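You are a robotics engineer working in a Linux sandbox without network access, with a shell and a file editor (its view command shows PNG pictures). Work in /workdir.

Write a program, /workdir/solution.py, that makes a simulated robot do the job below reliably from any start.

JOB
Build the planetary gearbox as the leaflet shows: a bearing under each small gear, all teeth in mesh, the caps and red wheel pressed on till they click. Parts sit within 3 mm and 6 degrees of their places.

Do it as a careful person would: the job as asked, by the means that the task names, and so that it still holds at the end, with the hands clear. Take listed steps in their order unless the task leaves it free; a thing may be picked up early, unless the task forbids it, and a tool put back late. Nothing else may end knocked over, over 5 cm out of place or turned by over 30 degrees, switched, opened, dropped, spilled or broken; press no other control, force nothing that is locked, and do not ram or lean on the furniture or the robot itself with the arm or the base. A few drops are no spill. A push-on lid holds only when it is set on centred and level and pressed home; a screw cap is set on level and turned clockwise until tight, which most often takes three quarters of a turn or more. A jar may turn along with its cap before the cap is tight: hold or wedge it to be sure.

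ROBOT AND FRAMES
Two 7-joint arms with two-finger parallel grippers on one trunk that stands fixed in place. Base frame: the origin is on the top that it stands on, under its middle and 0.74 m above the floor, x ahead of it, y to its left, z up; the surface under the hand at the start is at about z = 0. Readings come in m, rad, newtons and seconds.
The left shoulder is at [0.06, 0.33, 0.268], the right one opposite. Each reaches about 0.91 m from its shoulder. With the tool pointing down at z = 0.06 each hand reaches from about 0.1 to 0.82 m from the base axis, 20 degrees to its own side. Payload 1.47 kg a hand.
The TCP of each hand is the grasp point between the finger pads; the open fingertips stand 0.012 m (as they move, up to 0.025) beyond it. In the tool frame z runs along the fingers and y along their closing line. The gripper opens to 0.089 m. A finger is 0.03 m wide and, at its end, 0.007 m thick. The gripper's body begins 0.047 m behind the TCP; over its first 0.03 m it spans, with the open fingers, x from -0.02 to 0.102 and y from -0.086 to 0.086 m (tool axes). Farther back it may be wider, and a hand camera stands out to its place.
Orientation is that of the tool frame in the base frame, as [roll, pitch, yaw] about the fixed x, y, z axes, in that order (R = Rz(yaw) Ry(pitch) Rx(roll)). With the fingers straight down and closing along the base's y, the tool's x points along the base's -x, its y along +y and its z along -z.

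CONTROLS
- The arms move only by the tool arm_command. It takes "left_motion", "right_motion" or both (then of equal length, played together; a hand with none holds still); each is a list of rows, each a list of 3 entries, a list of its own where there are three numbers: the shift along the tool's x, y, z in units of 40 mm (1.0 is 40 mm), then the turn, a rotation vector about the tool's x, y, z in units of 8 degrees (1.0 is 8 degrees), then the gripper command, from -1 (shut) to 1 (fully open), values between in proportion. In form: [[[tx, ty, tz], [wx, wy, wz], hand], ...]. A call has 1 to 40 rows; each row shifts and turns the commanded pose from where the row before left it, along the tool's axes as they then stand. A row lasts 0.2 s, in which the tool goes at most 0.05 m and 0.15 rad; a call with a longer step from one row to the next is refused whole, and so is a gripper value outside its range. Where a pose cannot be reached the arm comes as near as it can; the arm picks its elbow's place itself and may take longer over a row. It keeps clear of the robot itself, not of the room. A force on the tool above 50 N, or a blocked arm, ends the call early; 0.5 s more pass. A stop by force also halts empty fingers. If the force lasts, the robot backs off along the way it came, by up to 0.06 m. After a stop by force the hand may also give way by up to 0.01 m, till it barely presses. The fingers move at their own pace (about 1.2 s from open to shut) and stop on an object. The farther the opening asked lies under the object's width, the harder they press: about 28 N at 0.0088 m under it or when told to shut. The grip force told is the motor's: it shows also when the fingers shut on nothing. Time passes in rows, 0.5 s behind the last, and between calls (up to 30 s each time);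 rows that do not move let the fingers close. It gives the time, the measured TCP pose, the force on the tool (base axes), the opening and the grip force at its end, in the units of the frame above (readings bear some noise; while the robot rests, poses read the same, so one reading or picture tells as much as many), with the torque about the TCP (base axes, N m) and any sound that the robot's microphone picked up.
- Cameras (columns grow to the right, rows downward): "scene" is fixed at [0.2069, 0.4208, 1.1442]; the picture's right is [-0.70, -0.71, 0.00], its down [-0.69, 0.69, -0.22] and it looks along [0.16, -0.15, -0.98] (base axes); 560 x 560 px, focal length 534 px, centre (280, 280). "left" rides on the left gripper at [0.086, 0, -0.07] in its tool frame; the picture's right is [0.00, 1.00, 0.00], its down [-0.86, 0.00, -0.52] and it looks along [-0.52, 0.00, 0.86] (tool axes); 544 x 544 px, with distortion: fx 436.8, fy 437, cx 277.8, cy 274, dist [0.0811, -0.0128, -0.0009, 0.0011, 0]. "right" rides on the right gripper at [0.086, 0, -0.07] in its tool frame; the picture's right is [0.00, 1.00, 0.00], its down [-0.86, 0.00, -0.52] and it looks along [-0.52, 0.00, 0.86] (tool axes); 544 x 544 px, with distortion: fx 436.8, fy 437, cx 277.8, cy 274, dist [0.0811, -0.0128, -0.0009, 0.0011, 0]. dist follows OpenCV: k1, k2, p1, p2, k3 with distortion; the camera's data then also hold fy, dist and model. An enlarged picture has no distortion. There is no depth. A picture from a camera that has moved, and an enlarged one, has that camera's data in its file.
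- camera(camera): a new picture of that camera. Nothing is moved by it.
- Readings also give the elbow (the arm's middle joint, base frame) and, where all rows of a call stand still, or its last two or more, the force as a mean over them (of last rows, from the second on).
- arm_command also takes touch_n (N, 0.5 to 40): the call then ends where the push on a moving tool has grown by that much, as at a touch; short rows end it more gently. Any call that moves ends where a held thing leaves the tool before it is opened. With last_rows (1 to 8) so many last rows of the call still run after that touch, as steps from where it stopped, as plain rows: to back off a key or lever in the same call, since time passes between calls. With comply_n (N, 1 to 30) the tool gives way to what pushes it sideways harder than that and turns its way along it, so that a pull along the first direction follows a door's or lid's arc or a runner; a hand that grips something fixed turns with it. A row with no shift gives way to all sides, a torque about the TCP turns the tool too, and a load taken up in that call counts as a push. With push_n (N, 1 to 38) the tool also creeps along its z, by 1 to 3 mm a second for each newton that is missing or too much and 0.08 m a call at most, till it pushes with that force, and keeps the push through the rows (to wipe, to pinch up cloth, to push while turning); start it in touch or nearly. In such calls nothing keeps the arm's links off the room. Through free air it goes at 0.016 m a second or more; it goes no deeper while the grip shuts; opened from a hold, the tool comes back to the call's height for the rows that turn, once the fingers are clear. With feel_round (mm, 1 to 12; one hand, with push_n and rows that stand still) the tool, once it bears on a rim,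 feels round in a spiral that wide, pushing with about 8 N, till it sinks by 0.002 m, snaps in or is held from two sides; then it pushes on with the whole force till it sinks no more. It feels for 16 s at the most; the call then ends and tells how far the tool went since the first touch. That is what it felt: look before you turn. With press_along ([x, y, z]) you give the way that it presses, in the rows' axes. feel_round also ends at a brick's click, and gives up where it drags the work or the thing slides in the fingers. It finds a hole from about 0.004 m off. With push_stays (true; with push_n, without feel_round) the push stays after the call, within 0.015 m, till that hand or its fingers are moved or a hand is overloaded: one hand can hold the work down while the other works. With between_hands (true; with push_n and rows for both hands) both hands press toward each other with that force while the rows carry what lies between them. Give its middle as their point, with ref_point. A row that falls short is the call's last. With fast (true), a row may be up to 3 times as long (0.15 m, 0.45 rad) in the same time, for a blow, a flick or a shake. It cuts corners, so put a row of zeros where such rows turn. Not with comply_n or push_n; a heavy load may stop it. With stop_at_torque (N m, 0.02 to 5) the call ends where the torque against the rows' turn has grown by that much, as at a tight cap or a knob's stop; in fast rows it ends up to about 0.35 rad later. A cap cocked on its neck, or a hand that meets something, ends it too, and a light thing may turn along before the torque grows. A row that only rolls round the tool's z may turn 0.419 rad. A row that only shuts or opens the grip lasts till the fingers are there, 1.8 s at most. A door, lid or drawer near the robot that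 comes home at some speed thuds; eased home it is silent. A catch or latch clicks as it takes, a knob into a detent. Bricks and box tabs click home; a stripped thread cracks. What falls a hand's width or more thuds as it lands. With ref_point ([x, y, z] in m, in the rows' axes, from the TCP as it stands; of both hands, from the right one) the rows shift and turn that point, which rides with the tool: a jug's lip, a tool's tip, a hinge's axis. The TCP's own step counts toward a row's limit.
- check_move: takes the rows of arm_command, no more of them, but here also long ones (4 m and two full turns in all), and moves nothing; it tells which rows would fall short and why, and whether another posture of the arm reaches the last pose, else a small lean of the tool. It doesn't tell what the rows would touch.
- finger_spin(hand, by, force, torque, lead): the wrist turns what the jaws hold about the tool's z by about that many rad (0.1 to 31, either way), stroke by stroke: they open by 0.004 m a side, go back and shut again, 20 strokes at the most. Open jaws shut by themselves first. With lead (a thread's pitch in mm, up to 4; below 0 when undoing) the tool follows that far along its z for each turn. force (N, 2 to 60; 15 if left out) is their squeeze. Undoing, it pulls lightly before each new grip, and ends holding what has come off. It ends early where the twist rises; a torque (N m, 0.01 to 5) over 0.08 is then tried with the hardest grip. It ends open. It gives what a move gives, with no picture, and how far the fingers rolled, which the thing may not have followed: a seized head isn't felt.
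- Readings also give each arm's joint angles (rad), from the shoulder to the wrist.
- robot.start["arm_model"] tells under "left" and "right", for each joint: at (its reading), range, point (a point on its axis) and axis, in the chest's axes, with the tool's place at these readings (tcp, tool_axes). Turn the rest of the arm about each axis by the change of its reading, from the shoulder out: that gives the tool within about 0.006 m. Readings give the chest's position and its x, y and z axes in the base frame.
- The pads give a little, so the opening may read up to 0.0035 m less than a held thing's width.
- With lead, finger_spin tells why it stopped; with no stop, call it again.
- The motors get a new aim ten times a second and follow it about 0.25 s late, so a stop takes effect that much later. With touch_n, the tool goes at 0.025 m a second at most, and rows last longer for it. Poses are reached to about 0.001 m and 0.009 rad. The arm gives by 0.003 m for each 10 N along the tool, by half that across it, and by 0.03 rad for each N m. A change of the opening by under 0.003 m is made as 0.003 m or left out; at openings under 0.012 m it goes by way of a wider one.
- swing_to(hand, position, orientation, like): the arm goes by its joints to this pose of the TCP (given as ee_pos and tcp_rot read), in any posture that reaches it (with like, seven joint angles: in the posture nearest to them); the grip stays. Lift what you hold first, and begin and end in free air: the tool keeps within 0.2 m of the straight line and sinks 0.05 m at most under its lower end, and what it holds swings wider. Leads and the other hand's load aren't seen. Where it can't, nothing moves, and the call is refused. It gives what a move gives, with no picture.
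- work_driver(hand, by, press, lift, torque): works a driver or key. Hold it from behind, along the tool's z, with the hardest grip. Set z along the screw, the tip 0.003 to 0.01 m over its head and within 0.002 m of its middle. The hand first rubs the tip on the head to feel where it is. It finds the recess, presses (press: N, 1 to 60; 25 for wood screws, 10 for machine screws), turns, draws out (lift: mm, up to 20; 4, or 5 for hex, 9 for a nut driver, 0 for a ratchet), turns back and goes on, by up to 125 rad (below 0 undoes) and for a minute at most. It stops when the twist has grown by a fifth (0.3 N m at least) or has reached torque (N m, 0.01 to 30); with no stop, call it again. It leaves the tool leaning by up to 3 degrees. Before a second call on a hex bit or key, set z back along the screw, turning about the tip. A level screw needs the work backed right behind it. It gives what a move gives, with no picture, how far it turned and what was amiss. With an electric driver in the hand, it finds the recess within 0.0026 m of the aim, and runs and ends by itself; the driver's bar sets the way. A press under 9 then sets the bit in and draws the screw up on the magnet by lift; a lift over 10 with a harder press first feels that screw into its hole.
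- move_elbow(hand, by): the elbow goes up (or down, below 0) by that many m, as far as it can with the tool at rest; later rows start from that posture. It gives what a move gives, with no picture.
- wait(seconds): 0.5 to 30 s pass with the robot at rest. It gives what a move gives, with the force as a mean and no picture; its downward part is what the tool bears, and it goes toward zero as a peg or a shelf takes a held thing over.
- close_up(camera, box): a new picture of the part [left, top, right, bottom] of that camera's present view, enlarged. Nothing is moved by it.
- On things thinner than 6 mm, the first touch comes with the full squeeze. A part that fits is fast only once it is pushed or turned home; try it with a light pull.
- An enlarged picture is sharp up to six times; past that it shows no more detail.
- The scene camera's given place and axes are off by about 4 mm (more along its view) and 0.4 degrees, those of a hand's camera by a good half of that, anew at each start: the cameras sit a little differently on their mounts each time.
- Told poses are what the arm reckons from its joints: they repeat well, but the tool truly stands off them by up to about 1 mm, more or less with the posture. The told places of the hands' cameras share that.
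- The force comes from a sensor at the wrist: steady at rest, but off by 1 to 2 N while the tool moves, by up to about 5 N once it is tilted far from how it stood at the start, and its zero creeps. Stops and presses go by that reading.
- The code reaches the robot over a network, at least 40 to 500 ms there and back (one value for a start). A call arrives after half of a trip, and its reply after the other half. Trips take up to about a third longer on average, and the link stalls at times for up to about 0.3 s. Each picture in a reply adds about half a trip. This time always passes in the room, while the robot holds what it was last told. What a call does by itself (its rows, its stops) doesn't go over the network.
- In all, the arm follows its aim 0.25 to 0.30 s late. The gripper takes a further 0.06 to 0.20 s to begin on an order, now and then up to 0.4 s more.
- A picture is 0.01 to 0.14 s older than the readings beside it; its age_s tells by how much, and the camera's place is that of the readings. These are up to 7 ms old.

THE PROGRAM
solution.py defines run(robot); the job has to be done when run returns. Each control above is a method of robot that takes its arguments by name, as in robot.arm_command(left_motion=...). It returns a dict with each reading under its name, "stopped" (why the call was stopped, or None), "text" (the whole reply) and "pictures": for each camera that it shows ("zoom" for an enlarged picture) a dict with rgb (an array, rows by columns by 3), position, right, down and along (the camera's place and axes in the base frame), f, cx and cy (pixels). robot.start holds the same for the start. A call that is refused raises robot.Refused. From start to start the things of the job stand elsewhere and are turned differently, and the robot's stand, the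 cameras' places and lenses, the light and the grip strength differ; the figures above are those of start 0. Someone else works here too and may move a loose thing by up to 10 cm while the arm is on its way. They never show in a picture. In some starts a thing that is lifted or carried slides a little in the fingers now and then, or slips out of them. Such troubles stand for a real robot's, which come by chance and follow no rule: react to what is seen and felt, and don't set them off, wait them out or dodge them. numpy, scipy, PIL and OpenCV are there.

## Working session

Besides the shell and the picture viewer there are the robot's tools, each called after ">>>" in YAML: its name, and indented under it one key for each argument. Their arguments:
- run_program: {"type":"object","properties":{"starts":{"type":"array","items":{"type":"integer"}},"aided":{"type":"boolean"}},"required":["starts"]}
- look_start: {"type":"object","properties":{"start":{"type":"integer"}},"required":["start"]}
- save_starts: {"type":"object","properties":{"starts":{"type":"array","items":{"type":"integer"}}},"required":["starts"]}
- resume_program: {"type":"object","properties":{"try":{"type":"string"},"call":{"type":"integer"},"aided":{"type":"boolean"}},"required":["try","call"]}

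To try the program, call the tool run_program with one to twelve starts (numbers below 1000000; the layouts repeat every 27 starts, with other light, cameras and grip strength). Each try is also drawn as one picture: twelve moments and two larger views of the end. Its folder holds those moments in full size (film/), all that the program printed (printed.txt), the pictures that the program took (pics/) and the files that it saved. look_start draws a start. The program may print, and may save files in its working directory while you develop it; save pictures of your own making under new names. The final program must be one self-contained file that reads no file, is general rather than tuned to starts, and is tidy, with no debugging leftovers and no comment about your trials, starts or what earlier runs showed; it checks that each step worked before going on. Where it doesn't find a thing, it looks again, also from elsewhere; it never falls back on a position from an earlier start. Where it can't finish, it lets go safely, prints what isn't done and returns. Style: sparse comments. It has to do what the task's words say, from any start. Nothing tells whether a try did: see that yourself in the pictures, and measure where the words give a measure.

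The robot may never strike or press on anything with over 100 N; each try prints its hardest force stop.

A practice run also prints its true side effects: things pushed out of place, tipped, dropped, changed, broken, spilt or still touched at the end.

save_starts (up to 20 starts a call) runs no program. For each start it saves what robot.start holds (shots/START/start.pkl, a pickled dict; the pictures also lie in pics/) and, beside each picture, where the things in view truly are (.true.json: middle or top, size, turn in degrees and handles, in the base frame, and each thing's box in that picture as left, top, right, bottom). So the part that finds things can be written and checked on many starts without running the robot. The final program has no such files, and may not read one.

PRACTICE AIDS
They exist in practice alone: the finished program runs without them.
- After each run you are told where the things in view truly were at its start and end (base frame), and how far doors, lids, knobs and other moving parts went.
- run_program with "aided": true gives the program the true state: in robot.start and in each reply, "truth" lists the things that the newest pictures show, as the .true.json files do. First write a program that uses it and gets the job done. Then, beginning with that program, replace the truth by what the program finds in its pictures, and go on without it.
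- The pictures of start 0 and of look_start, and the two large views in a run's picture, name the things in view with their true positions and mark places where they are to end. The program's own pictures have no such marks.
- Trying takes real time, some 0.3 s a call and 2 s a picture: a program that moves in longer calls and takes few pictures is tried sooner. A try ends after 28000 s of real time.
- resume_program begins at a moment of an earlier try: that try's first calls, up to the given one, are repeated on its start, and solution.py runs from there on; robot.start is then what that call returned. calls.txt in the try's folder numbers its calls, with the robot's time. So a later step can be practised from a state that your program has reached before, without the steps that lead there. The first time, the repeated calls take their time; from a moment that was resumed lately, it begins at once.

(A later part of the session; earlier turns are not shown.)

```bash
cd /workdir; cat dev/p9_job.py dev/e_log.py dev/e_drop.py dev/insp.py dev/state.py dev/build.sh
```

```text
# ---------------------------------------------------------------- the job

@dataclass
class Step:
    """at: the seat on the base. entry: the height above it of the first touch. caught: below this it cannot fall off."""
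    kind: str
    at: np.ndarray
    entry: float
    caught: float


STEPS = ([Step('bearing', p + .014 * UP, .013, .008) for p in PINS]
         + [Step('sun', .014 * UP, .008, .005)]
         + [Step('planet', p + .014 * UP, .014, .005) for p in PINS[1:]]
         + [Step('ring', .012 * UP, .016, .008)]
         + [Step('spacer', p + .012 * UP, .048, .036) for p in POSTS]
         + [Step('cover', .041 * UP, .023, .012)]
         + [Step('cap', p + .05 * UP, .010, .005) for p in POSTS]
         + [Step('wheel', .052 * UP, .012, .006)])
ATTEMPTS = 24


def seat_of(table, step):
    """Where the part belongs, turned so that its teeth meet the gaps of the gears already there."""
    turns = lambda kind: np.array([yaw_of(t.pose) - yaw_of(table.base.pose) for t in table.built if t.kind == kind])
    turn = 0.
    if step.kind == 'planet':
        turn = GEAR_PITCH / 2 - turns('sun')[0]
    elif step.kind == 'ring':
        turn = np.angle(np.exp(12j * turns('planet')).mean()) / 36 + RING_PITCH / 2
    return table.base.pose @ flat(*step.at, turn)


def line_up(table, arm, step):
    """Brings the load just over its seat; gives the tool's pose for the seat."""
    carry(table, arm, seat_of(table, step), PLACE_SLACK)
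    view = locate_base(table, arm)
    if step.kind in ('planet', 'ring'):
        read_gears(table, arm, view)
    seat = seat_of(table, step)
    seen = find_load(arm, view)
    tool = tool_for(arm, seat)
    fingers = carried(tool[None], gripper_balls(arm.gap))
    if not seen or lean_of(arm.aim @ arm.load.pose) > 15 * DEG or gap_to_things(fingers, table.things())[0] < -MM:
        raise Trouble(f'the {step.kind} does not sit well in the fingers')
    low = raised(tool, step.entry + .007)
    over = raised(low, max((arm.aim - low)[2, 3] - .01, 0))
    arm.follow(line(arm.aim, over, .01) + line(over, low, .008))
    arm.check_load()
    view = zoom_on_load(arm, .004)
    if not measure_load(arm, view, .002):
        raise Trouble(f'the {step.kind} does not sit well in the fingers')
    # The arm strays a little from its aim, and about half of that lasts.
    stray = (arm.tool_in(view) - arm.aim)[:3, 3]
    return shifted(tool_for(arm, seat), -.5 * stray)


def insert(table, arm, step, misses):
    """Sets the load on its seat; after a miss, the aim is varied a little."""
    tool = shifted(line_up(table, arm, step), .7 * MM * (misses > 1) * heading(2.4 * misses))
    height = lower(arm, tool, step.entry + .003, 5)
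    log('lowered', height / MM, tool[:3, :3].T @ (arm.tool - tool)[:3, 3] / MM, tool[:3, :3].T @ arm.read('wrist_force'))
    for _ in range(3):
        before = height
        if .002 < height < step.entry - .001:
            height = lower(arm, tool, height, 9)
            log('  again', height / MM, tool[:3, :3].T @ (arm.tool - tool)[:3, 3] / MM, tool[:3, :3].T @ arm.read('wrist_force'))
        if before - height < .001:
            break
    arm.check_load()
    if not -.003 < height < step.caught:
        raise Trouble(f'the {step.kind} does not go in')
    seat = seat_of(table, step)
    part = Thing(step.kind, seat @ flat(0, 0, 0, yaw_of(inverse(seat) @ arm.aim @ arm.load.pose)))
    let_go(arm, PLACE_SLACK)
    return part


def inspect(table, arm, part, step):
    """Checks that the part is down on its seat. If not, it counts as loose again."""
    view = arm.zoom(part.middle, part.size + .008)
    spin = .1 if KINDS[part.kind].pitch else FIXED
    fit = Fit(view, part.shape, part.pose, (.001, .001, .006, .04, .04, spin), screens_for(table, arm, view, part))
    T, quality = fit.solve((.0018, .0018, .006), own_turns(part.kind), keep=5)
    change = inverse(part.pose) @ T
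    log('seated', change[:3, 3] / MM, turn_of(change) / DEG, 'q', quality)
    too_high = change[2, 3] > .002 + step.caught * (part.kind in PRESSED)
    if quality < GOOD_FIT or norm(change[:2, 3]) > .004 or lean_of(change) > 4 * DEG or too_high:
        table.dropped = part.kind
        if quality > GOOD_FIT:
            table.loose.append(Thing(part.kind, T, measured=True))
        else:
            table.lost_at = part.middle
        raise Trouble(f'the {part.kind} is not in its place')
    part.pose = part.pose @ flat(0, 0, 0, yaw_of(change))


def press(table, arm, part):
    """Presses a part with the shut fingertips till it clicks."""
    choices = itertools.product(SCORES, PITCHES, ((arm, arm.aim), (arm, None), (table.other(arm), None)))
    for least, pitch, (arm, near) in choices:
        if found := best_tool(table, arm, pinch(part.shape.height * UP, 0, pitch, 0.), part.pose, part, 0., near, least):
            break
    else:
        raise Trouble(f'there is no room to press the {part.kind}')
    tool, clicks = found[1], table.clicks()
    if near is None or apart(arm.aim[:3, 3], tool[:3, 3]) > .04:
        table.travel(arm, raised(tool, .04))
    arm.slide(raised(tool, .025), .01)
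    arm.open(0)
    arm.slide(raised(tool, .01), .005)
    for options in ({'touch_n': 20}, {'touch_n': 38}, {}):
        arm.slide(raised(tool, -.02), .001, **options)
        log('pressed', (arm.tool - tool)[:3, 3] / MM, arm.reply.get('heard'))
        if table.clicks() > clicks:
            break
    arm.rise(.04)


def recover(table):
    """Notes a load that is gone, and brings the hands up into free air."""
    for arm in table.arms:
        if arm.load and not arm.holding:
            log('LOST', arm.load.kind, arm.tool[:3, 3] / MM)
            table.dropped, table.lost_at, arm.load = arm.load.kind, arm.tool[:3, 3] * (1, 1, 0), None
        if arm.aim[2, 3] < HOVER - .005:
            lift(arm)


def fetch(table, step):
    """Takes the step's part, or brings it a stage nearer to that. One that lies on the base comes first."""
    unbuilt = KINDS[step.kind].count - sum(t.kind == step.kind for t in table.built)
    table.search({step.kind: 1 if table.lost_at is None else unbuilt}, table.lost_at)
    table.lost_at = None
    things = [t for t in table.loose if t.kind == step.kind]
    if not things:
        table.dropped = step.kind
        raise Trouble(f'no {step.kind} is to be seen')
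    try:
        thing, arm, hold, tool, spot = plan(table, [t for t in things if table.on_base(t.middle)] or things, seat_of(table, step))
    except Trouble:
        table.barred.clear()
        table.loose = [t for t in table.loose if t not in things]
        raise
    log('plan', arm.hand, thing.middle / MM, spot is not None, 'pitch', lean_of(tool @ DOWN) / DEG, 'lean', lean_of(thing.pose) / DEG)
    pick(table, arm, thing, hold, tool)
    if spot is not None:
        set_down(table, arm, spot)
    return spot is None


def do_step(table, step):
    """Gets one part into its place. A hold that has failed three times is given up for a new one."""
    part, misses, why, ready = None, 0, 'it took too many attempts', False
    for attempt in range(ATTEMPTS):
        log('----', step.kind, attempt)
        try:
            if table.holder() and (not ready or misses and misses % 3 == 0):
                ready = False
                put_aside(table, table.holder())
                misses += misses > 0
            if not part:
                ready = bool(table.holder()) or fetch(table, step)
                if not ready:
                    continue
                arm, clicks, misses = table.holder(), table.clicks(), misses + 1
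                placed = insert(table, arm, step, misses - 1)
                inspect(table, arm, placed, step)
                table.built.append(part := placed)
            if step.kind in GEARS:
                read_gears(table, arm, arm.look())
            if step.kind in PRESSED and table.clicks() == clicks:
                press(table, arm, part)
                if table.clicks() == clicks:
                    raise Trouble(f'the {step.kind} does not click')
            return table.barred.clear()
        except Trouble as trouble:
            log('TROUBLE', trouble)
            why = trouble
            recover(table)
    raise Trouble(why)


def prepare(table):
    """Finds the parts and the base's turn, and corrects the hand cameras on the largest things in their reach."""
    table.search({kind: spec.count for kind, spec in KINDS.items()})
    for attempt in range(8):
        if table.base and not table.base.measured:
            arms = sorted(table.arms, key=lambda a: abs(apart(a.chain.shoulder, table.base.middle) - .42))
            with contextlib.suppress(Trouble):
                orient_base(table, arms[attempt % 2])
        if table.base and table.base.measured:
            break
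        if not table.base or attempt % 2:
            near, table.base = table.base and table.base.middle, None
            table.search({'base': 1}, near)
    else:
        raise Trouble('the base is not to be seen')
    for arm, thing in itertools.product(arms, [table.base] + [t for t in table.loose if t.kind == 'ring']):
        if not arm.calibrated:
            with contextlib.suppress(Trouble):
                calibrate(table, arm, thing)
    table.barred.clear()


def withdraw(table):
    """Sets down what is still held, and takes the hands away from the work."""
    table.barred.clear()
    for _ in range(3):
        recover(table)
        with contextlib.suppress(Trouble):
            if table.holder():
                put_aside(table, table.holder())
    for arm in table.arms if table.base else ():
        table.park(arm, np.array([[*table.base.middle, .15]]))


def run(robot):
    table, done = Table(robot), 0
    try:
        prepare(table)
        for step in STEPS:
            do_step(table, step)
            done += 1
        print('The gearbox is built.')
    except Trouble as trouble:
        print(f'Stopped, as {trouble}. Not done:', ', '.join(step.kind for step in STEPS[done:]))
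    withdraw(table)


import pickle, time
_log, _pics, _t0, _state = open('log.txt', 'w'), [], time.time(), {'clock': 0, 'calls': 0, 'truth': []}


def log(*items):
    text = ' '.join(np.array2string(np.asarray(i), precision=2, suppress_small=True, separator=',', floatmode='fixed').replace(' ', '')
                    if isinstance(i, (float, np.ndarray, np.floating)) else str(i) for i in items)
    _log.write(f"[{_state['calls']} {_state['clock']:.0f}s p{len(_pics)}] {text}\n")
    _log.flush()
    if 'TROUBLE' in text:
        _state['n'] = _state.get('n', 0) + 1
        if _state['n'] < 4:
            print(_state['calls'], text[8:70])
        t = _state.get('table')
        if t is not None and _state['n'] < 12:
            pickle.dump(dict(leaflet=t.room.leaflet, bare=t.bare, barred=t.barred, dropped=t.dropped, wood=t.wood,
                             things=[[(x.kind, x.pose) for x in xs if x] for xs in ([t.base], t.built, t.loose)],
                             arms=[(a.joints, a.gap, a.mount, a.load and (a.load.kind, a.load.pose)) for a in t.arms]),
                        open(f"t{_state['calls']}.pkl", 'wb'))


_prepare = prepare


def prepare(table):
    _state['table'] = table
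    _prepare(table)


class _Spy:
    def __init__(self, robot):
        self._robot = robot
        self.start, self.Refused = robot.start, robot.Refused

    def __getattr__(self, name):
        def call(**k):
            r = getattr(self._robot, name)(**k)
            _state['calls'] += 1
            _state['clock'] = r.get('clock', _state['clock'])
            for picture in (r.get('pictures') or {}).values():
                _pics.append(_state['calls'])
                pickle.dump(dict(picture, truth=r.get('truth'), last=_state.get('last')), open(f'p{len(_pics):03d}.pkl', 'wb'))
            if name in ('arm_command', 'swing_to'):
                _state['last'] = {key: v for key, v in r.items() if key not in ('pictures', 'truth')}
                if r['stopped'] and 'as much as was asked' not in r['stopped']:
                    log('STOP', name, r['stopped'])
            return r
        return call


_run = run


def run(robot):
    pickle.dump(robot.start, open('start.pkl', 'wb'))
    try:
        _run(_Spy(robot))
    finally:
        log('end', round(time.time() - _t0))


_carry, _rng, _drops = carry, None, []
_ODDS = {'bearing': .2, 'sun': .6, 'planet': .3, 'ring': .4, 'spacer': .35, 'cover': .4, 'cap': .35, 'wheel': .6}


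def _drop(arm, where):
    _drops.append(arm.load.kind)
    log('INJECT', where, arm.load.kind, arm.aim[:3, 3] / MM)
    arm.opening = min(arm.hold.width + .02, WIDE_OPEN)
    start = arm.aim
    arm.slide(shifted(arm.aim, _rng.uniform(.02, .05) * heading(_rng.uniform(0, 7))), .012)
    arm.open(0)
    arm.check_load()


def carry(table, arm, T, slack):
    global _rng
    _rng = _rng or np.random.default_rng(int(abs(table.base.pose[0, 3]) * 1e7))
    kind = arm.load.kind
    now = _drops.count(kind) < 1 + (kind in ('spacer', 'cap')) and _rng.random() < _ODDS[kind] and arm.aim[2, 3] > .11
    late = _rng.random() < _LATE
    if now and not late:
        _drop(arm, 'early')
    _carry(table, arm, T, slack)
    if now and late:
        _drop(arm, 'late')


_LATE = 0.
import pickle,sys,time
exec(open('/workdir/solution.py').read().split("\nimport pickle, time")[0])
def log(*a): print(*a)
np.set_printoptions(linewidth=200,precision=2,suppress=True)
def pic(run,n): return pickle.load(open(f'/workdir/runs/{run}/p{n:03d}.pkl','rb'))
def overlay(v,form,T,screens=(),up=1):
    im=cv2.resize(v.rgb,None,fx=up,fy=up,interpolation=cv2.INTER_CUBIC)
    e=visible_edges(v,form,T,screens)
    for p in (v.project(apply(T,e[:,:3]))+.5)*up-.5: cv2.circle(im,tuple(np.rint(p*4).astype(int)),3,(0,255,0),-1,shift=2)
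    return im
def show(ims,cols=3):
    ims=list(ims)
    while len(ims)%cols: ims.append(ims[0]*0)
    cv2.imwrite('/workdir/tmp/a.png',np.vstack([np.hstack(ims[i:i+cols]) for i in range(0,len(ims),cols)])[...,::-1])
def tool_of(p):
    l=p['last']; h=min(HANDS,key=lambda h:norm(np.array(l[h+'_ee_pos'])-p['position']))
    return pose(l[h+'_ee_pos'],Rotation.from_euler('xyz',l[h+'_tcp_rot']).as_rotvec()),l[h+'_finger_gap']
def fingers(p):
    T,g=tool_of(p); return [(T,finger_boxes(g))]
exec(open('/workdir/dev/insp.py').read())
import glob
class _R: pass
def state(run,n):
    s=pickle.load(open(f'/workdir/runs/{run}/t{n}.pkl','rb')); r=_R(); r.start=pickle.load(open(f'/workdir/runs/{run}/start.pkl','rb'))
    T=Table.__new__(Table); T.robot=r; T.arms=[Arm(r,h) for h in HANDS]
    T.room=Room(s['leaflet'],{a.hand:a.chain for a in T.arms}); T.cells=apply(s['leaflet'],grid(*CELLS,[0])); T.bare=s['bare']; T.barred=[]; T.dropped=s['dropped']; T.wood=s['wood']
    b,T.built,T.loose=[[Thing(k,p) for k,p in xs] for xs in s['things']]; T.base=b[0]; T.random=np.random.default_rng(0)
    for a,(q,g,m,l) in zip(T.arms,s['arms']):
        a.mount=m; a.aim=a.chain.forward(q[None])[0][0]; a.reply=dict(a.reply); a.reply[a.hand+'_joint angles']=q
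    T.stations={a.hand:T.plan_stations(a) for a in T.arms}; T.shoulders={a.hand:T.plan_shoulders(a) for a in T.arms}
    return T
def why(T,thing,pitches,step=5,slack=PICK_SLACK):
    for arm in T.arms:
        for p in pitches:
            hold=holds(thing.kind,p*DEG)[0]; hold.step=step*DEG; tools=hold.tools(thing.pose)
            q,f=arm.chain.solve(tools); q2,f2=arm.chain.solve([hover_over(t) for t in tools]); body=gripper_balls(hold.width+slack)
            r,t,_=T.gaps(arm,q,body,T.things(thing)); r2,t2,_=T.gaps(arm,q2,body,T.things(thing)); fl=T.gaps(arm,q,body[body[:,2]<-.02],[])[2]
            ok=np.flatnonzero(f)
            if len(ok):
                o=ok[np.argsort(-np.minimum(np.minimum(r,t+.005),np.minimum(r2,t2+.005))[ok]+1*~f2[ok])[:3]]
                print(arm.hand,p,len(ok),(f&f2).sum(),' | '.join(f'yaw {yaw_of(tools[i])/DEG:.0f} room {r[i]/MM:.0f},{r2[i]/MM:.0f} th {t[i]/MM:.0f},{t2[i]/MM:.0f} fl {fl[i]/MM:.0f} {f2[i]}' for i in o))
#!/bin/bash
# build.sh [extra file]: final program, or with a dev-only tail
cd /workdir; cat dev/p[0-9]_*.py "$@" > solution.py; python -m py_compile solution.py && wc -l solution.py
```

```bash
cd /workdir; for s in 61 80; do echo == $s; grep -n -m1 'INJECT' runs/015_start$s/log.txt; grep -v REFUSED runs/015_start$s/log.txt | tail -n 12 | cut -c1-200; grep REFUSED runs/015_start$s/log.txt | head -n 10 | cut -c1-200; done
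```

```text
== 61
34:[79 151s p26] INJECT early bearing [549.51,228.51,120.00]
[75 141s p26] measured bearing [549.49,228.51,15.47] yaw 0.00 lean 0.04 n 1 q 0.94
[78 148s p26] closed 21.20 [0.39,-0.01,0.47] [0.10,0.30,0.20]
[79 151s p26] INJECT early bearing [549.51,228.51,120.00]
[81 154s p26] TROUBLE the bearing has slipped out
[81 154s p26] LOST bearing [560.00,245.60,120.20]
[81 154s p26] ---- bearing 1
[137 283s p45] travel: the right arm finds no free way
[137 283s p45] travel: the right arm finds no free way
[137 283s p45] travel: the right arm finds no free way
[137 283s p45] travel: the right arm finds no free way
[137 283s p45] travel: the right arm finds no free way
[137 283s p45] travel: the right arm finds no free way
[188 394s p63] REFUSED left [0.51,0.15,0.01,1.59,-0.00,1.41,0.01] [1.31,0.14,0.00,1.59,0.00,1.41,2.60] [1.37,-0.25,0.03,2.43,0.00,0.96,-2.40]
[189 397s p63] REFUSED left [0.79,0.14,0.14,1.59,-0.02,1.41,1.32] [1.31,0.14,0.00,1.59,0.00,1.41,2.60] [1.37,-0.25,0.03,2.43,0.00,0.96,-2.40]
[190 398s p63] REFUSED left [1.03,0.14,0.09,1.59,-0.01,1.41,1.96] [1.31,0.14,0.00,1.59,0.00,1.41,2.60] [1.37,-0.25,0.03,2.43,0.00,0.96,-2.40]
[191 400s p63] REFUSED left [1.10,0.14,0.12,1.59,-0.02,1.41,2.29] [1.31,0.14,0.00,1.59,0.00,1.41,2.60] [1.37,-0.25,0.03,2.43,0.00,0.96,-2.40]
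[192 401s p63] REFUSED left [1.13,0.14,0.14,1.59,-0.02,1.41,2.46] [1.31,0.14,0.00,1.59,0.00,1.41,2.60] [1.37,-0.25,0.03,2.43,0.00,0.96,-2.40]
[193 402s p63] REFUSED left [1.15,0.14,0.15,1.59,-0.02,1.41,2.53] [1.31,0.14,0.00,1.59,0.00,1.41,2.60] [1.37,-0.25,0.03,2.43,0.00,0.96,-2.40]
[193 402s p63] REFUSED left [1.15,0.14,0.15,1.59,-0.02,1.41,2.53] [1.23,0.14,0.07,1.59,-0.01,1.41,2.57] [1.37,-0.25,0.03,2.43,0.00,0.96,-2.40]
[194 403s p63] REFUSED left [1.15,0.14,0.15,1.59,-0.02,1.41,2.55] [1.23,0.14,0.07,1.59,-0.01,1.41,2.57] [1.37,-0.25,0.03,2.43,0.00,0.96,-2.40]
[195 404s p63] REFUSED left [1.15,0.14,0.15,1.59,-0.02,1.41,2.56] [1.23,0.14,0.07,1.59,-0.01,1.41,2.57] [1.37,-0.25,0.03,2.43,0.00,0.96,-2.40]
[196 405s p63] REFUSED left [1.15,0.14,0.15,1.59,-0.02,1.41,2.57] [1.23,0.14,0.07,1.59,-0.01,1.41,2.57] [1.37,-0.25,0.03,2.43,0.00,0.96,-2.40]
== 80
25:[70 169s p23] INJECT early bearing [574.55,322.91,120.00]
[53 130s p19] in hand [-0.36,-0.73,0.44] [0.03,-0.10,0.00] ray 0.58 q 0.95
[55 134s p20] in hand [0.06,-0.79,0.01] [0.00,0.03,-0.00] ray -0.03 q 0.93
[56 139s p20] lowered -0.45 [0.23,0.36,0.45] [-0.17,-0.14,-0.30]
[59 143s p21] seated [0.21,0.08,-0.27] [-0.23,-0.10,0.00] q 0.91
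[59 143s p21] ---- bearing 0
[59 143s p21] plan left [577.87,319.80,15.40] False pitch 0.00 lean 0.00
[66 157s p23] measured bearing [574.58,322.90,15.35] yaw 0.00 lean 0.07 n 1 q 0.86
[69 166s p23] closed 21.60 [0.05,0.19,-0.21] [-0.20,-0.30,0.60]
[70 169s p23] INJECT early bearing [574.55,322.91,120.00]
[72 172s p23] TROUBLE the bearing has slipped out
[72 172s p23] LOST bearing [549.90,310.60,119.70]
[72 172s p23] ---- bearing 1
[115 280s p36] REFUSED left [1.38,-0.72,0.02,2.37,0.01,1.49,-1.20] [1.31,0.14,0.00,1.59,-0.00,1.41,1.50] [0.34,-0.99,0.01,2.73,0.01,1.40,-0.01]
[116 284s p36] REFUSED left [1.28,-0.29,0.06,1.98,0.02,1.45,0.13] [1.31,0.14,0.00,1.59,-0.00,1.41,1.50] [0.34,-0.99,0.01,2.73,0.01,1.40,-0.01]
[117 287s p36] REFUSED left [1.20,-0.07,0.12,1.78,0.02,1.43,0.81] [1.31,0.14,0.00,1.59,-0.00,1.41,1.50] [0.34,-0.99,0.01,2.73,0.01,1.40,-0.01]
[118 288s p36] REFUSED left [1.18,0.03,0.14,1.69,0.00,1.42,1.16] [1.31,0.14,0.00,1.59,-0.00,1.41,1.50] [0.34,-0.99,0.01,2.73,0.01,1.40,-0.01]
[119 290s p36] REFUSED left [1.18,0.09,0.14,1.64,-0.01,1.41,1.33] [1.31,0.14,0.00,1.59,-0.00,1.41,1.50] [0.34,-0.99,0.01,2.73,0.01,1.40,-0.01]
[120 292s p36] REFUSED left [1.18,0.11,0.13,1.62,-0.01,1.41,1.42] [1.31,0.14,0.00,1.59,-0.00,1.41,1.50] [0.34,-0.99,0.01,2.73,0.01,1.40,-0.01]
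[121 294s p36] REFUSED left [1.19,0.13,0.13,1.61,-0.01,1.41,1.46] [1.31,0.14,0.00,1.59,-0.00,1.41,1.50] [0.34,-0.99,0.01,2.73,0.01,1.40,-0.01]
[122 295s p36] REFUSED left [1.19,0.13,0.13,1.60,-0.01,1.40,1.49] [1.31,0.14,0.00,1.59,-0.00,1.41,1.50] [0.34,-0.99,0.01,2.73,0.01,1.40,-0.01]
[123 297s p36] REFUSED left [1.19,0.14,0.13,1.60,-0.01,1.41,1.50] [1.31,0.14,0.00,1.59,-0.00,1.41,1.50] [0.34,-0.99,0.01,2.73,0.01,1.40,-0.01]
[124 298s p36] REFUSED left [1.19,0.14,0.13,1.60,-0.01,1.40,1.51] [1.31,0.14,0.00,1.59,-0.00,1.41,1.50] [0.34,-0.99,0.01,2.73,0.01,1.40,-0.01]
```

```bash
cd /workdir; cat dev/p1_geometry.py dev/p2_parts.py dev/p5_finding.py
```

```text
"""Builds the planetary gearbox: bearings, sun, planets, ring, spacers, cover, caps, drive wheel."""
import contextlib
import copy
import heapq
import itertools
from dataclasses import dataclass, replace

import cv2
import numpy as np
from scipy.optimize import least_squares
from scipy.spatial.transform import Rotation

MM = 1e-3
DEG = np.pi / 180
UP = np.array([0., 0., 1.])
HANDS = ('left', 'right')


class Trouble(Exception):
    """A step went wrong in a way that another attempt may mend."""


# ---------------------------------------------------------------- poses

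def pose(at=(0, 0, 0), turn=(0, 0, 0)):
    T = np.eye(4)
    T[:3, :3] = Rotation.from_rotvec(turn).as_matrix()
    T[:3, 3] = at
    return T


def flat(x, y, z=0., yaw=0.):
    return pose((x, y, z), (0, 0, yaw))


def inverse(T):
    U = np.eye(4)
    U[:3, :3] = T[:3, :3].T
    U[:3, 3] = -T[:3, 3] @ T[:3, :3]
    return U


def apply(T, points):
    return np.asarray(points) @ T[:3, :3].T + T[:3, 3]


def shifted(T, by):
    return pose(by) @ T


def raised(T, by):
    return shifted(T, by * UP)


def turned(T, turn, about=None):
    about = T[:3, 3] if about is None else about
    return pose(about, turn) @ shifted(T, -np.asarray(about))


def turn_of(R):
    return Rotation.from_matrix(R[..., :3, :3]).as_rotvec()


def yaw_of(T):
    return np.arctan2(T[1, 0], T[0, 0])


def level(T, z=0.):
    return flat(*T[:2, 3], z, yaw_of(T))


def lean_of(T):
    return np.arccos(np.clip(T[2, 2], -1, 1))


def wrap(angle, period=2 * np.pi):
    return (angle + period / 2) % period - period / 2


def norm(v):
    return np.linalg.norm(v, axis=-1)


def unit(v):
    return v / np.maximum(norm(v), 1e-12)[..., None]


def heading(angle):
    angle = np.asarray(angle, float)
    return np.stack([np.cos(angle), np.sin(angle), 0 * angle], -1)


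def apart(a, b):
    return norm(np.asarray(a)[..., :2] - np.asarray(b)[..., :2])


def grid(*axes):
    return np.stack(np.meshgrid(*axes, indexing='ij'), -1).reshape(-1, len(axes))


def span(half, step):
    n = int(round(half / step))
    return np.arange(-n, n + 1) * step


# ---------------------------------------------------------------- the parts

PLATE, PIN_TOP, POST_TOP = 12 * MM, 26.8 * MM, 60 * MM
PIN_ANGLES = np.array([90, 210, 330]) * DEG
PINS = np.vstack([np.zeros(3), 36 * MM * heading(PIN_ANGLES)])
POSTS = 60 * MM * np.array([[1, 1, 0], [-1, 1, 0], [-1, -1, 0], [1, -1, 0]])
GEAR_PITCH, RING_PITCH = 30 * DEG, 10 * DEG


def rim(r, z, at=(0, 0, 0), count=48):
    """Edge points of a circle (mm), each with its tangent."""
    a = (np.arange(count) + .5) * 2 * np.pi / count
    return np.hstack([(r * heading(a) + z * UP) * MM + at, heading(a + np.pi / 2)])


def stroke(a, b, count):
    a, b = np.array(a) * MM, np.array(b) * MM
    s = (np.arange(count)[:, None] + .5) / count
    return np.hstack([a + s * (b - a), np.tile(unit(b - a), (count, 1))])


def around(edges, times):
    """The edges and their mirror images, repeated round the axis."""
    edges = np.vstack([edges, edges * [1, -1, 1, 1, -1, 1]])
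    turns = [flat(0, 0, 0, 2 * np.pi * i / times)[:3, :3] for i in range(times)]
    return np.vstack([(edges.reshape(-1, 3) @ R.T).reshape(-1, 6) for R in turns])


def chain(corners, z, count):
    return np.vstack([stroke((*a, z), (*b, z), count) for a, b in zip(corners, corners[1:])])


def drum(r, low, high, at=(0, 0, 0), bore=0.):
    return [at[0], at[1], r * MM, low * MM, high * MM, bore * MM]


@dataclass
class Shape:
    """Edges to fit, drums that hide them, and the drums whose sides show as lines."""
    edges: np.ndarray
    drums: np.ndarray
    sides: np.ndarray

    @property
    def radius(self):
        return (norm(self.drums[:, :2]) + self.drums[:, 2]).max()

    @property
    def height(self):
        return self.drums[:, 4].max()


def shape(edges, drums, sides=()):
    drums = np.array(drums)
    return Shape(np.vstack(edges), drums, drums[list(sides)])


def gear_teeth(z=14):
    return around(chain([(14.2, 1.87), (15.6, 2.1), (17, 2.08), (18.3, 1.65), (19.2, 1.21)], z, 2), 12)


def gear_drums(bore):
    teeth = [drum(2.1, 0, 14, r * MM * heading(a)) for a in np.arange(12) * GEAR_PITCH for r in (15.5, 18.3)]
    return [drum(14.2, 0, 14, bore=bore)] + teeth


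def base_shape():
    edges, studs = [around(np.vstack([stroke((75, 0, 11), (75, 62, 11), 10), stroke((74, 0, 12), (74, 62, 12), 3)]), 4)], []
    for p in PINS:
        edges += [rim(2.8, 26.8, p, 16), rim(3.8, 25.4, p, 16), rim(5.4, 13.9, p, 16)]
        studs.append(drum(3.8, 14, 25.4, p))
    for p in POSTS:
        edges += [rim(3, 60, p, 24), rim(4, 58.6, p, 24)]
        studs.append(drum(4, 12, 58.6, p))
    plate = [drum(17, 0, 11, p * MM) for p in grid(span(58, 19.3), span(58, 19.3))]
    return shape(edges, studs + plate, range(8))


def cover_shape():
    diagonal = heading(45 * DEG)
    spokes = [stroke(a * diagonal + (4.3, -4.3, 8), b * diagonal + (4.3, -4.3, 8), n)
              for a, b, n in ((15, 28, 3), (43, 74, 8))]
    circles = [rim(41.05, 8, count=80), rim(30.9, 8, count=64), rim(14.1, 8, count=32)]
    circles += [rim(10.05, 8, p, 24) for p in POSTS]
    circles = np.vstack(circles)
    circles = circles[(abs(abs(circles[:, 0]) - abs(circles[:, 1])) > 9.5 * MM) | (norm(circles[:, :2]) > 85 * MM)]
    holes = [rim(6.6, 8, count=32)] + [rim(4.43, 8, p, 24) for p in POSTS]
    drums = [drum(41, 0, 8, bore=31), drum(14, 0, 8, bore=6.6)] + [drum(10, 0, 8, p, 4.4) for p in POSTS]
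    drums += [drum(6.2, 0, 8, r * MM * unit(p)) for p in POSTS for r in np.arange(18, 74, 6)]
    return shape([circles, around(np.vstack(spokes), 4), *holes], drums)


def ring_shape():
    flanks = np.vstack([stroke((52.87, 1.23, 15.8), (57.22, 3.64, 15.8), 3),
                        stroke((57.22, 3.9, 15.8), (57.15, 4.7, 15.8), 1)])
    teeth = [drum(2, 0, 16, 54.6 * MM * heading(a)) for a in np.arange(36) * RING_PITCH]
    return shape([rim(66, 15.8, count=140), rim(66, 0, count=70), around(flanks, 36)], [drum(66, 0, 16, bore=57.3)] + teeth)


def wheel_shape():
    a = np.arange(129) * np.pi / 64
    outline = list((16.4 + .58 * np.cos(16 * a))[:, None] * heading(a)[:, :2])
    return shape([chain(outline, 18, 1), chain(outline, 0, 1)], [drum(16.5, 0, 18)])


SHAPES = {
    'base': base_shape(),
    'bearing': shape([rim(10.98, 6.6), rim(10.56, 7), rim(9.42, 7), rim(5.69, 7), rim(4.36, 7), rim(3.95, 6.6), rim(10.98, .4)],
                     [drum(11, 0, 6.8, bore=4)]),
    'sun': shape([gear_teeth(), rim(10.22, 25), rim(11.44, 23.8), rim(11.44, 14), rim(4.8, 50), rim(5.99, 48.2), rim(5.99, 25)],
                 [drum(11.47, 14, 24), drum(6, 24, 48.4), drum(4.8, 48, 50)] + gear_drums(0), (0, 1)),
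    'planet': shape([gear_teeth(), rim(11.08, 25), rim(11.46, 24.5), rim(11.46, 14), rim(5.43, 25), rim(4.94, 24.4)],
                    [drum(11.47, 14, 24.8, bore=4.9)] + gear_drums(4.9), (0,)),
    'ring': ring_shape(),
    'spacer': shape([rim(7.59, 29), rim(7.98, 28.53), rim(7.98, .3), rim(5.35, 29), rim(4.34, 27.93)],
                    [drum(7.98, .3, 28.6, bore=4.4), drum(7.5, 0, 29, bore=5.4)], (0,)),
    'cover': cover_shape(),
    'cap': shape([rim(8.95, .95), rim(7.46, 15)], [drum(8.95, .9, 12.4), drum(7.4, 0, 15)], (0,)),
    'wheel': wheel_shape(),
    'mug': shape([rim(42, 95)], [drum(44, 0, 95)]),
}


UNDERSIDES = {
    'sun': [gear_teeth(0), rim(11.3, 0)],
    'planet': [gear_teeth(0), rim(11.3, 0)],
    'spacer': [rim(7.59, 0), rim(5.35, 0)],
    'cap': [rim(7.4, 0), rim(5, 0)],
    'wheel': [rim(7, 0)],
}


@dataclass
class Kind:
    """pitch: the turn after which it looks the same. width and tips: how wide and how far down it is gripped."""
    count: int
    colour: str
    pitch: float = 0.
    width: float = 0.
    tips: float = 0.


KINDS = {
    'base': Kind(1, 'grey', 90 * DEG),
    'bearing': Kind(4, 'red', 0, .022, .001),
    'sun': Kind(1, 'yellow', GEAR_PITCH, .023, .0157),
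    'planet': Kind(3, 'blue', GEAR_PITCH, .023, .0157),
    'ring': Kind(1, 'orange', RING_PITCH, .0155, .005),
    'spacer': Kind(4, 'black', 0, .016, .010),
    'cover': Kind(1, 'white', 90 * DEG, .082, .0005),
    'cap': Kind(4, 'green', 0, .018, .0025),
    'wheel': Kind(1, 'red', 22.5 * DEG, .034, .003),
    'mug': Kind(0, 'green'),
}
GEARS, PRESSED, LARGE = ('sun', 'planet'), ('cap', 'wheel'), ('base', 'ring', 'cover')
REVERSIBLE = ('bearing', 'spacer')
RACK_HEIGHT, REST_HEIGHT = 12 * MM, 8 * MM
TIPPED = 25 * DEG


@dataclass(eq=False)
class Thing:
    """doubt: the size of a pixel (m) in the picture that placed it. others: further poses that would look much the same."""
    kind: str
    pose: np.ndarray
    doubt: float = 0.
    others: tuple = ()
    measured: bool = False

    @property
    def tipped(self):
        return lean_of(self.pose) > TIPPED

    @property
    def shape(self):
        form = SHAPES[self.kind]
        return replace(form, edges=np.vstack([form.edges, *UNDERSIDES.get(self.kind, ())])) if self.tipped else form

    @property
    def middle(self):
        return apply(self.pose, self.shape.height / 2 * UP)

    @property
    def size(self):
        return np.hypot(self.shape.radius, self.shape.height / 2)

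    @property
    def bottom(self):
        x, y, r, low, high, _ = self.shape.drums.T
        return min((apply(self.pose, np.c_[x, y, z])[:, 2] - r * np.sin(lean_of(self.pose))).min() for z in (low, high))


# ---------------------------------------------------------------- finding things in wide pictures

# The leaflet's figures: across and up the sheet (mm), and how dark and how red each is.
FIGURES = [(-148, 213, 1.2, 0), (-49, 209, .55, 0), (51, 209, .5, 0), (150, 211, .7, -.3),
           (-147, 127, .7, .45), (-48, 119, .45, .1), (51, 119, .4, .05), (150, 117, .4, .1),
           (-150, 34, .45, .25), (-23, 45, .9, .25), (127, 43, .9, .3)]


def log_colours(rgb, blur):
    """Per pixel: red over green, blue over green, and brightness, all as logarithms."""
    logs = np.log(cv2.GaussianBlur(rgb.astype(np.float32), (0, 0), blur) + 6)
    return np.stack([logs[..., 0] - logs[..., 1], logs[..., 2] - logs[..., 1], logs.max(-1)], -1)


def on_leaflet(sheet):
    across, up = np.moveaxis(np.array(sheet) * MM, -1, 0)
    return np.stack([up * np.cos(LEAFLET_LEAN), -across, .002 + up * np.sin(LEAFLET_LEAN)], -1)


def find_leaflet(views):
    """The leaflet's pose, and how well each view bears it out. The first view's camera is the least exact."""
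    marks = on_leaflet([[(u + side, v) for side in (0, -46, 46)] for u, v, _, _ in FIGURES])
    looks = np.array(FIGURES)[:, 2:]
    layers = []
    for view in views:
        scale = view.f / norm(view.eye - (.5, 0, .1))
        layers.append([np.log(cv2.GaussianBlur(view.rgb.astype(np.float32), (0, 0), r * scale) + 6) for r in (.009, .002)])

    def score(places, yaw, inset):
        outline = [[(u, inset), (u, -inset)] for u in (-195, -95, -75, 50, 70, 175, 195)]
        outline += [[(side * (210 - inset), v), (side * (210 + inset), v)] for side in (-1, 1) for v in (15, 45)]
        shift = np.c_[places, np.zeros(len(places))][:, None, None]
        figures, borders = (apply(flat(0, 0, 0, yaw), points) + shift for points in (marks, on_leaflet(outline)))
        support = []
        for view, (soft, sharp) in zip(views, layers):
            pixels = view.project(figures)
            figure, paper = view.lookup(soft, pixels[:, :, 0]), view.lookup(sharp, pixels[:, :, 1:])
            ink = paper.mean(2) - figure
            dark, red = ink[..., 1], ink[..., 1] - ink[..., 0]
            misfit = ((np.log(dark.clip(.02) / looks[:, 0]) / .5) ** 2 + ((red - looks[:, 1]) / .17) ** 2
                      + ((paper[:, :, 0, 1] - paper[:, :, 1, 1]) / .25) ** 2
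                      + ((paper[..., 0] - paper[..., 2]).max(2) - .35).clip(0) ** 2 / .1 ** 2)
            inked = np.exp(-.5 * misfit) * view.inside(pixels).all(-1)
            pixels = view.project(borders)
            paper, wood = np.moveaxis(view.lookup(sharp, pixels), 2, 0)
            paler = paper - wood
            misfit = ((paler[..., 2] - paler[..., 0] - .42) / .15) ** 2 + (paler[..., 1] / .2).clip(None, 0) ** 2
            edged = np.exp(-.5 * misfit) * view.inside(pixels).all(-1)
            support.append(np.sqrt(inked).sum(1) + .5 * edged.sum(1))
        return np.transpose(support)

    def best(xs, ys, turns, inset, trust):
        places = grid(xs, ys)
        support = np.array([score(places, yaw, inset) for yaw in turns])
        scores = support.sum(-1) - (1 - trust) * support[..., 0]
        i, j = np.unravel_index(scores.argmax(), scores.shape)
        return scores[i, j], *places[j], turns[i], tuple(support[i, j])

    rough = sorted(best(np.arange(.2, .8, .0125), span(.5, .0125), [yaw], 10, 1) for yaw in span(120, 4) * DEG)
    _, x, y, yaw, _ = max(best(x + span(.02, .004), y + span(.02, .004), yaw + span(4, 2) * DEG, 8, 1)
                          for _, x, y, yaw, _ in rough[-6:])
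    _, x, y, yaw, support = best(x + span(.08, .004), y + span(.08, .004), yaw + span(7, 1) * DEG, 5, .35)
    return flat(x, y, 0, yaw), np.array(support)


def wood_colour(colours):
    red, blue, _ = colours.T
    woody = (red > .08) & (red < .45) & (blue < -.22) & (blue > -.6)
    return np.median(colours[woody], 0) if woody.sum() > 300 else None


def colour_masks(colours):
    """colours: as from log_colours, less those of the table's wood."""
    red, blue, light = np.moveaxis(colours, -1, 0)
    wood = (abs(red) < .11) & (blue < .15) & (blue > -.2) & (light > -.55)
    blur = lambda image: cv2.blur(image.astype(np.float32), (61, 61))
    light = light - blur(light * wood) / (blur(wood) + .03)
    flush = red + .55 * blue
    plain = (red > -.4) & (abs(flush) < .14) & (blue > .17)
    return {
        'wood': wood,
        'blue': (red < -.25) & (blue > .5) | (flush < -.17) & (blue > .36),
        'yellow': (red < .05 - .15 * blue) & (red > -.3) & (blue < -.33),
        'orange': (red > .09 - .2 * blue) & (red > .1) & (blue < .14 - .42 * red),
        'green': (flush < -.33) & (blue < .3) & (red < -.3),
        'red': (flush > .17) & (blue > .14 - .42 * red) & (light > -1.4),
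        'black': (light < -.58) & (abs(red) < .3) & (blue > -.3) & (blue < .45),
        'grey': plain & (light < -.25) & (light > -1.5),
        'white': plain & (light > -.25),
    }


SILHOUETTES = {
    'bearing': [drum(9.3, 6.5, 7)],
    'sun': [drum(18.5, 0, 14), drum(11.5, 14, 25), drum(6, 25, 50)],
    'planet': [drum(18.5, 0, 14), drum(11.5, 14, 25)],
    'ring': [drum(6, 0, 16, .06 * heading(a)) for a in np.arange(72) * 5 * DEG],
    'cover': [*SHAPES['cover'].drums[1:]] + [drum(5, 0, 8, .036 * heading(a)) for a in np.arange(36) * 10 * DEG],
    'base': SHAPES['base'].drums[8:],
}


def silhouette(view, kind, T):
    mask = np.zeros(view.rgb.shape[:2], np.uint8)
    circle = heading(np.arange(12) * 30 * DEG)
    for x, y, r, low, high, _ in SILHOUETTES.get(kind, SHAPES[kind].drums):
        corners = view.project(apply(T, np.vstack([(x, y, z) + r * circle for z in (low, high)])))
        cv2.fillConvexPoly(mask, cv2.convexHull(np.rint(corners * 4).astype(np.int32)), 1, shift=2)
    return mask


def centroid(mask):
    m = cv2.moments(mask, True)
    return np.array([m['m10'], m['m01']]) / max(m['m00'], 1)


def match_blob(view, blob, kind, T):
    """Slides a thing over the table till its silhouette covers the blob; gives the overlap and the pose."""
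    middle = Thing(kind, T).middle
    goal = view.drop(centroid(blob), middle[2])
    T = shifted(T, goal - middle)
    drawn = silhouette(view, kind, T)
    if not .4 < drawn.sum() / blob.sum() < 2.5:
        return 0., T
    T = shifted(T, goal - view.drop(centroid(drawn), middle[2]))
    drawn = silhouette(view, kind, T)
    return (drawn & blob).sum() / (drawn | blob).sum(), T


def resting_poses(kind, dropped=False, on_base=False):
    """The poses in which a thing usually stands, and those in which else it may lie."""
    usual = {'bearing': RACK_HEIGHT, 'cover': REST_HEIGHT}.get(kind, 0)
    levels = [0] + [.012, .026, .04, .055] * (dropped and on_base)
    leans = [0]
    if dropped and kind not in LARGE:
        leans += [30, 60] * on_base + [90] + [111] * (kind == 'sun') + [180] * (kind in ('planet', *PRESSED))
    turns = np.arange(0, 90, 6) * DEG if kind in ('base', 'cover') else [0]
    lying = [flat(0, 0, 0, yaw) @ pose(turn=(0, lean * DEG, 0))
             for lean in leans for yaw in (np.arange(18) * 20 * DEG if lean % 180 else turns)]
    unusual = [raised(T, z - Thing(kind, T).bottom) for T in lying for z in levels] if dropped or kind == 'bearing' else []
    return [flat(0, 0, usual, yaw) for yaw in turns], unusual


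def identify(view, blob, kind, likely, unlikely):
    """How well a thing of that kind covers the blob, and that thing."""
    matches = [match_blob(view, blob, kind, T) for T in likely + unlikely]
    order = np.argsort([-overlap - .12 * (i < len(likely)) for i, (overlap, _) in enumerate(matches)])
    overlap, T = matches[order[0]]
    standing = lambda T: kind not in LARGE and abs(T[2, 2]) > .999
    others = [matches[i][1] for rank, i in enumerate(order) if rank < (4 if kind in LARGE else 10) or standing(matches[i][1])]
    return overlap, Thing(kind, T, 1 / view.scale(T[:3, 3]) / max(overlap, .1) ** 2, tuple(others[1:]))


def spot_things(view, masks, clear, poses_of):
    """The things that show whole within the clear part of a picture."""
    found = []
    border = cv2.dilate((~clear).astype(np.uint8), np.ones((3, 3), np.uint8), borderValue=1) > 0
    for colour in sorted({kind.colour for kind in KINDS.values()}):
        mask = masks[colour].astype(np.uint8)
        if colour in ('grey', 'white', 'black', 'orange'):
            mask = cv2.morphologyEx(mask, cv2.MORPH_OPEN, np.ones((3, 3), np.uint8))
        count, labels, stats, middles = cv2.connectedComponentsWithStats(mask & clear)
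        for i in range(1, count):
            place = view.drop(middles[i], .01)
            size = stats[i, cv2.CC_STAT_AREA] / view.scale(place) ** 2
            if stats[i, cv2.CC_STAT_AREA] < 14 or size < (.002 if colour in ('grey', 'white', 'orange') else 6e-5):
                continue
            blob = (labels == i).astype(np.uint8)
            outline = max(cv2.findContours(blob, cv2.RETR_EXTERNAL, cv2.CHAIN_APPROX_NONE)[0], key=len)
            if colour not in ('white', 'orange'):
                cv2.drawContours(blob, [outline], -1, 1, -1)
            if view.lookup(border, outline[:, 0]).mean() > (.08 if size > .002 else .02):
                continue
            if colour == 'black' and masks['wood'][cv2.dilate(blob, np.ones((13, 13), np.uint8)) > blob].mean() < .5:
                continue
            overlap, thing = max((identify(view, blob, kind, *poses_of(kind, place)) for kind in KINDS
                                  if KINDS[kind].colour == colour), key=lambda m: m[0])
            if overlap > {'cover': .5, 'bearing': .5, 'ring': .55, 'base': .72}.get(thing.kind, .6):
                found.append(thing)
    return found
```

```bash
cd /workdir; cat dev/p4_views.py; cat tmp/ed.py
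```

```text
# ---------------------------------------------------------------- pictures

class View:
    """A picture with its camera; mount corrects the told place of a hand camera."""

    def __init__(self, picture, mount=np.eye(4)):
        told = pose(picture['position'])
        told[:3, :3] = Rotation.from_matrix(np.transpose([picture[k] for k in ('right', 'down', 'along')])).as_matrix()
        self.told, self.frame = told, told @ mount
        self.rgb = np.ascontiguousarray(picture['rgb'])
        self.f = picture['f']
        self.centre = np.array([picture['cx'], picture['cy']]) - .5
        self.bend = picture['dist'][:2] if picture.get('dist') is not None else (0, 0)
        self.size = np.array(self.rgb.shape[1::-1])

    @property
    def eye(self):
        return self.frame[:3, 3]

    def stretch(self, u):
        r2 = np.minimum((u * u).sum(-1, keepdims=True), 2)
        return 1 + r2 * (self.bend[0] + r2 * self.bend[1])

    def project(self, points):
        q = (np.asarray(points) - self.eye) @ self.frame[:3, :3]
        u = q[..., :2] / np.maximum(q[..., 2:], 1e-3)
        return np.clip(u * self.stretch(u) * self.f + self.centre, -2e4, 2e4)

    def drop(self, pixels, z=0.):
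        """Where the pixels' rays meet the level z."""
        u = v = (np.asarray(pixels, float) - self.centre) / self.f
        for _ in range(5):
            v = u / self.stretch(v)
        ray = np.concatenate([v, np.ones_like(v[..., :1])], -1) @ self.frame[:3, :3].T
        return self.eye + ray * (z - self.eye[2]) / np.minimum(ray[..., 2:], -1e-3)

    def inside(self, pixels, margin=0):
        return np.all((pixels >= margin) & (pixels <= self.size - 1 - margin), -1)

    def scale(self, point):
        """Pixels per metre at a point."""
        return self.f / max((point - self.eye) @ self.frame[:3, 2], .02)

    def lookup(self, image, pixels):
        i = np.clip(np.rint(pixels).astype(int), 0, self.size - 1)
        return image[i[..., 1], i[..., 0]]

    def tones(self, blur):
        return cv2.GaussianBlur(np.sqrt(self.rgb.astype(np.float32) + 4), (0, 0), blur)


def behind_drums(points, eye, drums, slack=.25 * MM):
    """Which points the drums hide from the eye (all in the drums' frame)."""
    ray = unit(eye - points)[:, None]
    start = points[:, None, :2] - drums[:, :2]
    rise = np.where(abs(ray[..., 2]) < 1e-6, 1e-6, ray[..., 2])
    ends = np.stack([(drums[:, 3] + slack - points[:, 2:]) / rise, (drums[:, 4] - slack - points[:, 2:]) / rise])
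    near, far = np.maximum(ends.min(0), 0), np.minimum(ends.max(0), norm(eye - points)[:, None])
    way = ray[..., :2]
    closest = np.clip(-(start * way).sum(-1) / np.maximum((way * way).sum(-1), 1e-9), near, far)
    least = norm(start + closest[..., None] * way)
    most = np.maximum(norm(start + near[..., None] * way), norm(start + far[..., None] * way))
    return ((far > near) & (least < drums[:, 2] - slack) & (most > drums[:, 5] + slack)).any(1)


def behind_boxes(points, eye, boxes):
    way = (eye - points)[:, None]
    way = np.where(abs(way) < 1e-9, 1e-9, way)
    ends = np.stack([(boxes[:, 0] - points[:, None]) / way, (boxes[:, 1] - points[:, None]) / way])
    return (np.maximum(ends.min(0).max(-1), 0) < np.minimum(ends.max(0).min(-1), 1)).any(1)


def hidden(points, eye, screens):
    """screens: pairs of a pose and the drums or boxes that stand there."""
    out = np.zeros(len(points), bool)
    for T, solids in screens:
        test = behind_drums if solids.ndim == 2 else behind_boxes
        out |= test(apply(inverse(T), points), apply(inverse(T), eye), solids)
    return out


def visible_edges(view, form, T, screens):
    eye = apply(inverse(T), view.eye)
    edges = [form.edges]
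    for x, y, r, low, high, _ in form.sides:
        away = apart(eye, (x, y))
        if away > 1.5 * r:
            for sign in (-1, 1):
                foot = (x, y, 0) + r * heading(np.arctan2(eye[1] - y, eye[0] - x) + sign * np.arccos(r / away))
                count = int(np.clip((high - low) / (1.5 * MM), 3, 20))
                edges.append(stroke((foot + low * UP) / MM, (foot + high * UP) / MM, count))
    edges = np.vstack(edges)
    points = apply(T, edges[:, :3])
    seen = view.inside(view.project(points), 4) & ~hidden(points, view.eye, [(T, form.drums), *screens])
    return edges[seen]


def edge_pixels(view, edges, T):
    """Where the edges fall in the picture, and their normals there."""
    at = view.project(apply(T, edges[:, :3]))
    along = unit(view.project(apply(T, edges[:, :3] + 1e-4 * edges[:, 3:])) - at)
    return at, along[:, ::-1] * [-1, 1]


class Fit:
    """Lays a shape's edges on those of a picture.

    spread: how far the pose may be off, as shifts along and turns about the columns of axes.
    """

    def __init__(self, view, form, guess, spread, screens=(), axes=np.eye(3), pivot=None):
        self.view, self.form, self.guess, self.screens, self.axes = view, form, guess, screens, axes
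        self.spread = np.array(spread, float)
        self.pivot = apply(guess, form.height / 2 * UP) if pivot is None else pivot
        self.scale = view.scale(self.pivot)
        self.tones = view.tones(.8)
        self.light = cv2.GaussianBlur((view.rgb.astype(np.float32) / 255) ** 2.2, (0, 0), .8)
        self.noise = max(np.median(norm(np.diff(self.tones, axis=1))), .012)

    def pose(self, change):
        return shifted(turned(self.guess, self.axes @ change[3:], self.pivot), self.axes @ change[:3])

    def slopes(self, edges, change):
        at, normal = edge_pixels(self.view, edges, self.pose(change))
        moved = [self.view.project(apply(self.pose(change + d), edges[:, :3])) for d in 1e-5 * np.eye(6)]
        return at, normal, (np.stack(moved, -1) - at[..., None]) / 1e-5

    def search(self, shifts, turns, step, keep):
        """The best few of a grid of shifts and turns."""
        blur = max(.5 * step * self.scale, 1.)
        tones = self.view.tones(blur)
        gx, gy = (cv2.Sobel(tones, cv2.CV_32F, *d) * blur / 8 for d in ((1, 0), (0, 1)))
        tensor = np.stack([(gx * gx).sum(-1), 2 * (gx * gy).sum(-1), (gy * gy).sum(-1)], -1)
        found = []
        for turn in turns:
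            change = np.r_[0, 0, 0, turn]
            edges = visible_edges(self.view, self.form, self.pose(change), self.screens)
            if len(edges) < 12:
                continue
            at, n, slope = self.slopes(edges[np.random.default_rng(0).permutation(len(edges))[:260]], change)
            t = self.view.lookup(tensor, at + np.einsum('pij,sj->spi', slope[..., :3], shifts))
            across = (t * np.c_[n[:, 0] ** 2, n[:, 0] * n[:, 1], n[:, 1] ** 2]).sum(-1)
            total = t[..., 0] + t[..., 2]
            score = ((2 * across - total).clip(0) / (total + 1e-9) * np.sqrt(total) / (np.sqrt(total) + .25)).mean(1)
            found += [(score[i], np.r_[shifts[i], turn]) for i in np.argsort(-score)[:30]]
        best = []
        for _, change in sorted(found, key=lambda f: -f[0]):
            reach = np.r_[1, 1, 1, [self.form.radius] * 3]
            if len(best) < keep and all(norm((change - other) * reach) > 1.9 * step for other in best):
                best.append(change)
        return best

    def nearest_edges(self, at, normal, width):
        """For each point the offset of the likeliest edge along its normal, and a weight. Blur shifts no edge in linear light."""
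        offsets = span(max(2.5 * width, 4), .5)
        where = (at[:, None] + offsets[:, None] * normal[:, None]).astype(np.float32)
        profiles = (cv2.remap(image, where[..., 0], where[..., 1], cv2.INTER_CUBIC, borderMode=cv2.BORDER_REPLICATE)
                    for image in (self.light, self.tones))
        rise, contrast = (norm(p[:, 2:] - p[:, :-2]) for p in profiles)
        before, mid, after, contrast = rise[:, :-2], rise[:, 1:-1], rise[:, 2:], contrast[:, 1:-1] ** 2
        place = offsets[2:-2] + .25 * (after - before) / np.maximum(2 * mid - before - after, 1e-9)
        worth = np.where((mid >= before) & (mid > after), contrast / (contrast + (3.5 * self.noise) ** 2), 0)
        worth = worth * np.exp(-.5 * (place / width) ** 2)
        rows, best = np.arange(len(at)), worth.argmax(1)
        return np.clip(place[rows, best], -3 * width, 3 * width), worth[rows, best]

    def refine(self, change, width):
        """The nearest good pose, with the share of its edges that the picture bears out."""
        for i, w in enumerate(np.r_[np.geomspace(max(width * self.scale, 1.3), 1.3, 9), 1.3, 1.3, 1.3]):
            if i % 4 == 0:
                edges = visible_edges(self.view, self.form, self.pose(change), self.screens)
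                if len(edges) < 12:
                    return 0., change
            at, normal, slope = self.slopes(edges, change)
            offset, weight = self.nearest_edges(at, normal, w)
            J = np.einsum('pij,pi->pj', slope, normal)
            trust = weight * min(1., 60 / len(edges)) / (.6 * w) ** 2
            stiffness = np.diag(self.spread ** -2.)
            change = change + np.linalg.solve((J.T * trust) @ J + stiffness, (J.T * trust) @ offset - stiffness @ change)
        return weight.mean(), change

    def solve(self, reach=(0, 0, 0), turns=((0, 0, 0),), step=.6 * MM, keep=3):
        starts = self.search(grid(*(span(r, step) for r in reach)), turns, step, keep)
        tries = [self.refine(change, .5 * step) for change in starts]
        quality, change = max(tries, key=lambda t: t[0], default=(0., np.zeros(6)))
        return self.pose(change), quality


def yaws(half, step):
    return span(half, step)[:, None] * UP
def sub(f,a,b):
    import glob
    f=glob.glob(f'/workdir/dev/{f}*.py')[0]
    s=open(f).read(); assert s.count(a)==1,(f,a,s.count(a)); open(f,'w').write(s.replace(a,b))
def cut(f,a,b,new):
    import glob
    f=glob.glob(f'/workdir/dev/{f}*.py')[0]
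    s=open(f).read(); assert s.count(a)==1,(f,a,s.count(a)); i=s.index(a); j=s.index(b,i+1) if b else len(s); open(f,'w').write(s[:i]+new+s[j:])
```

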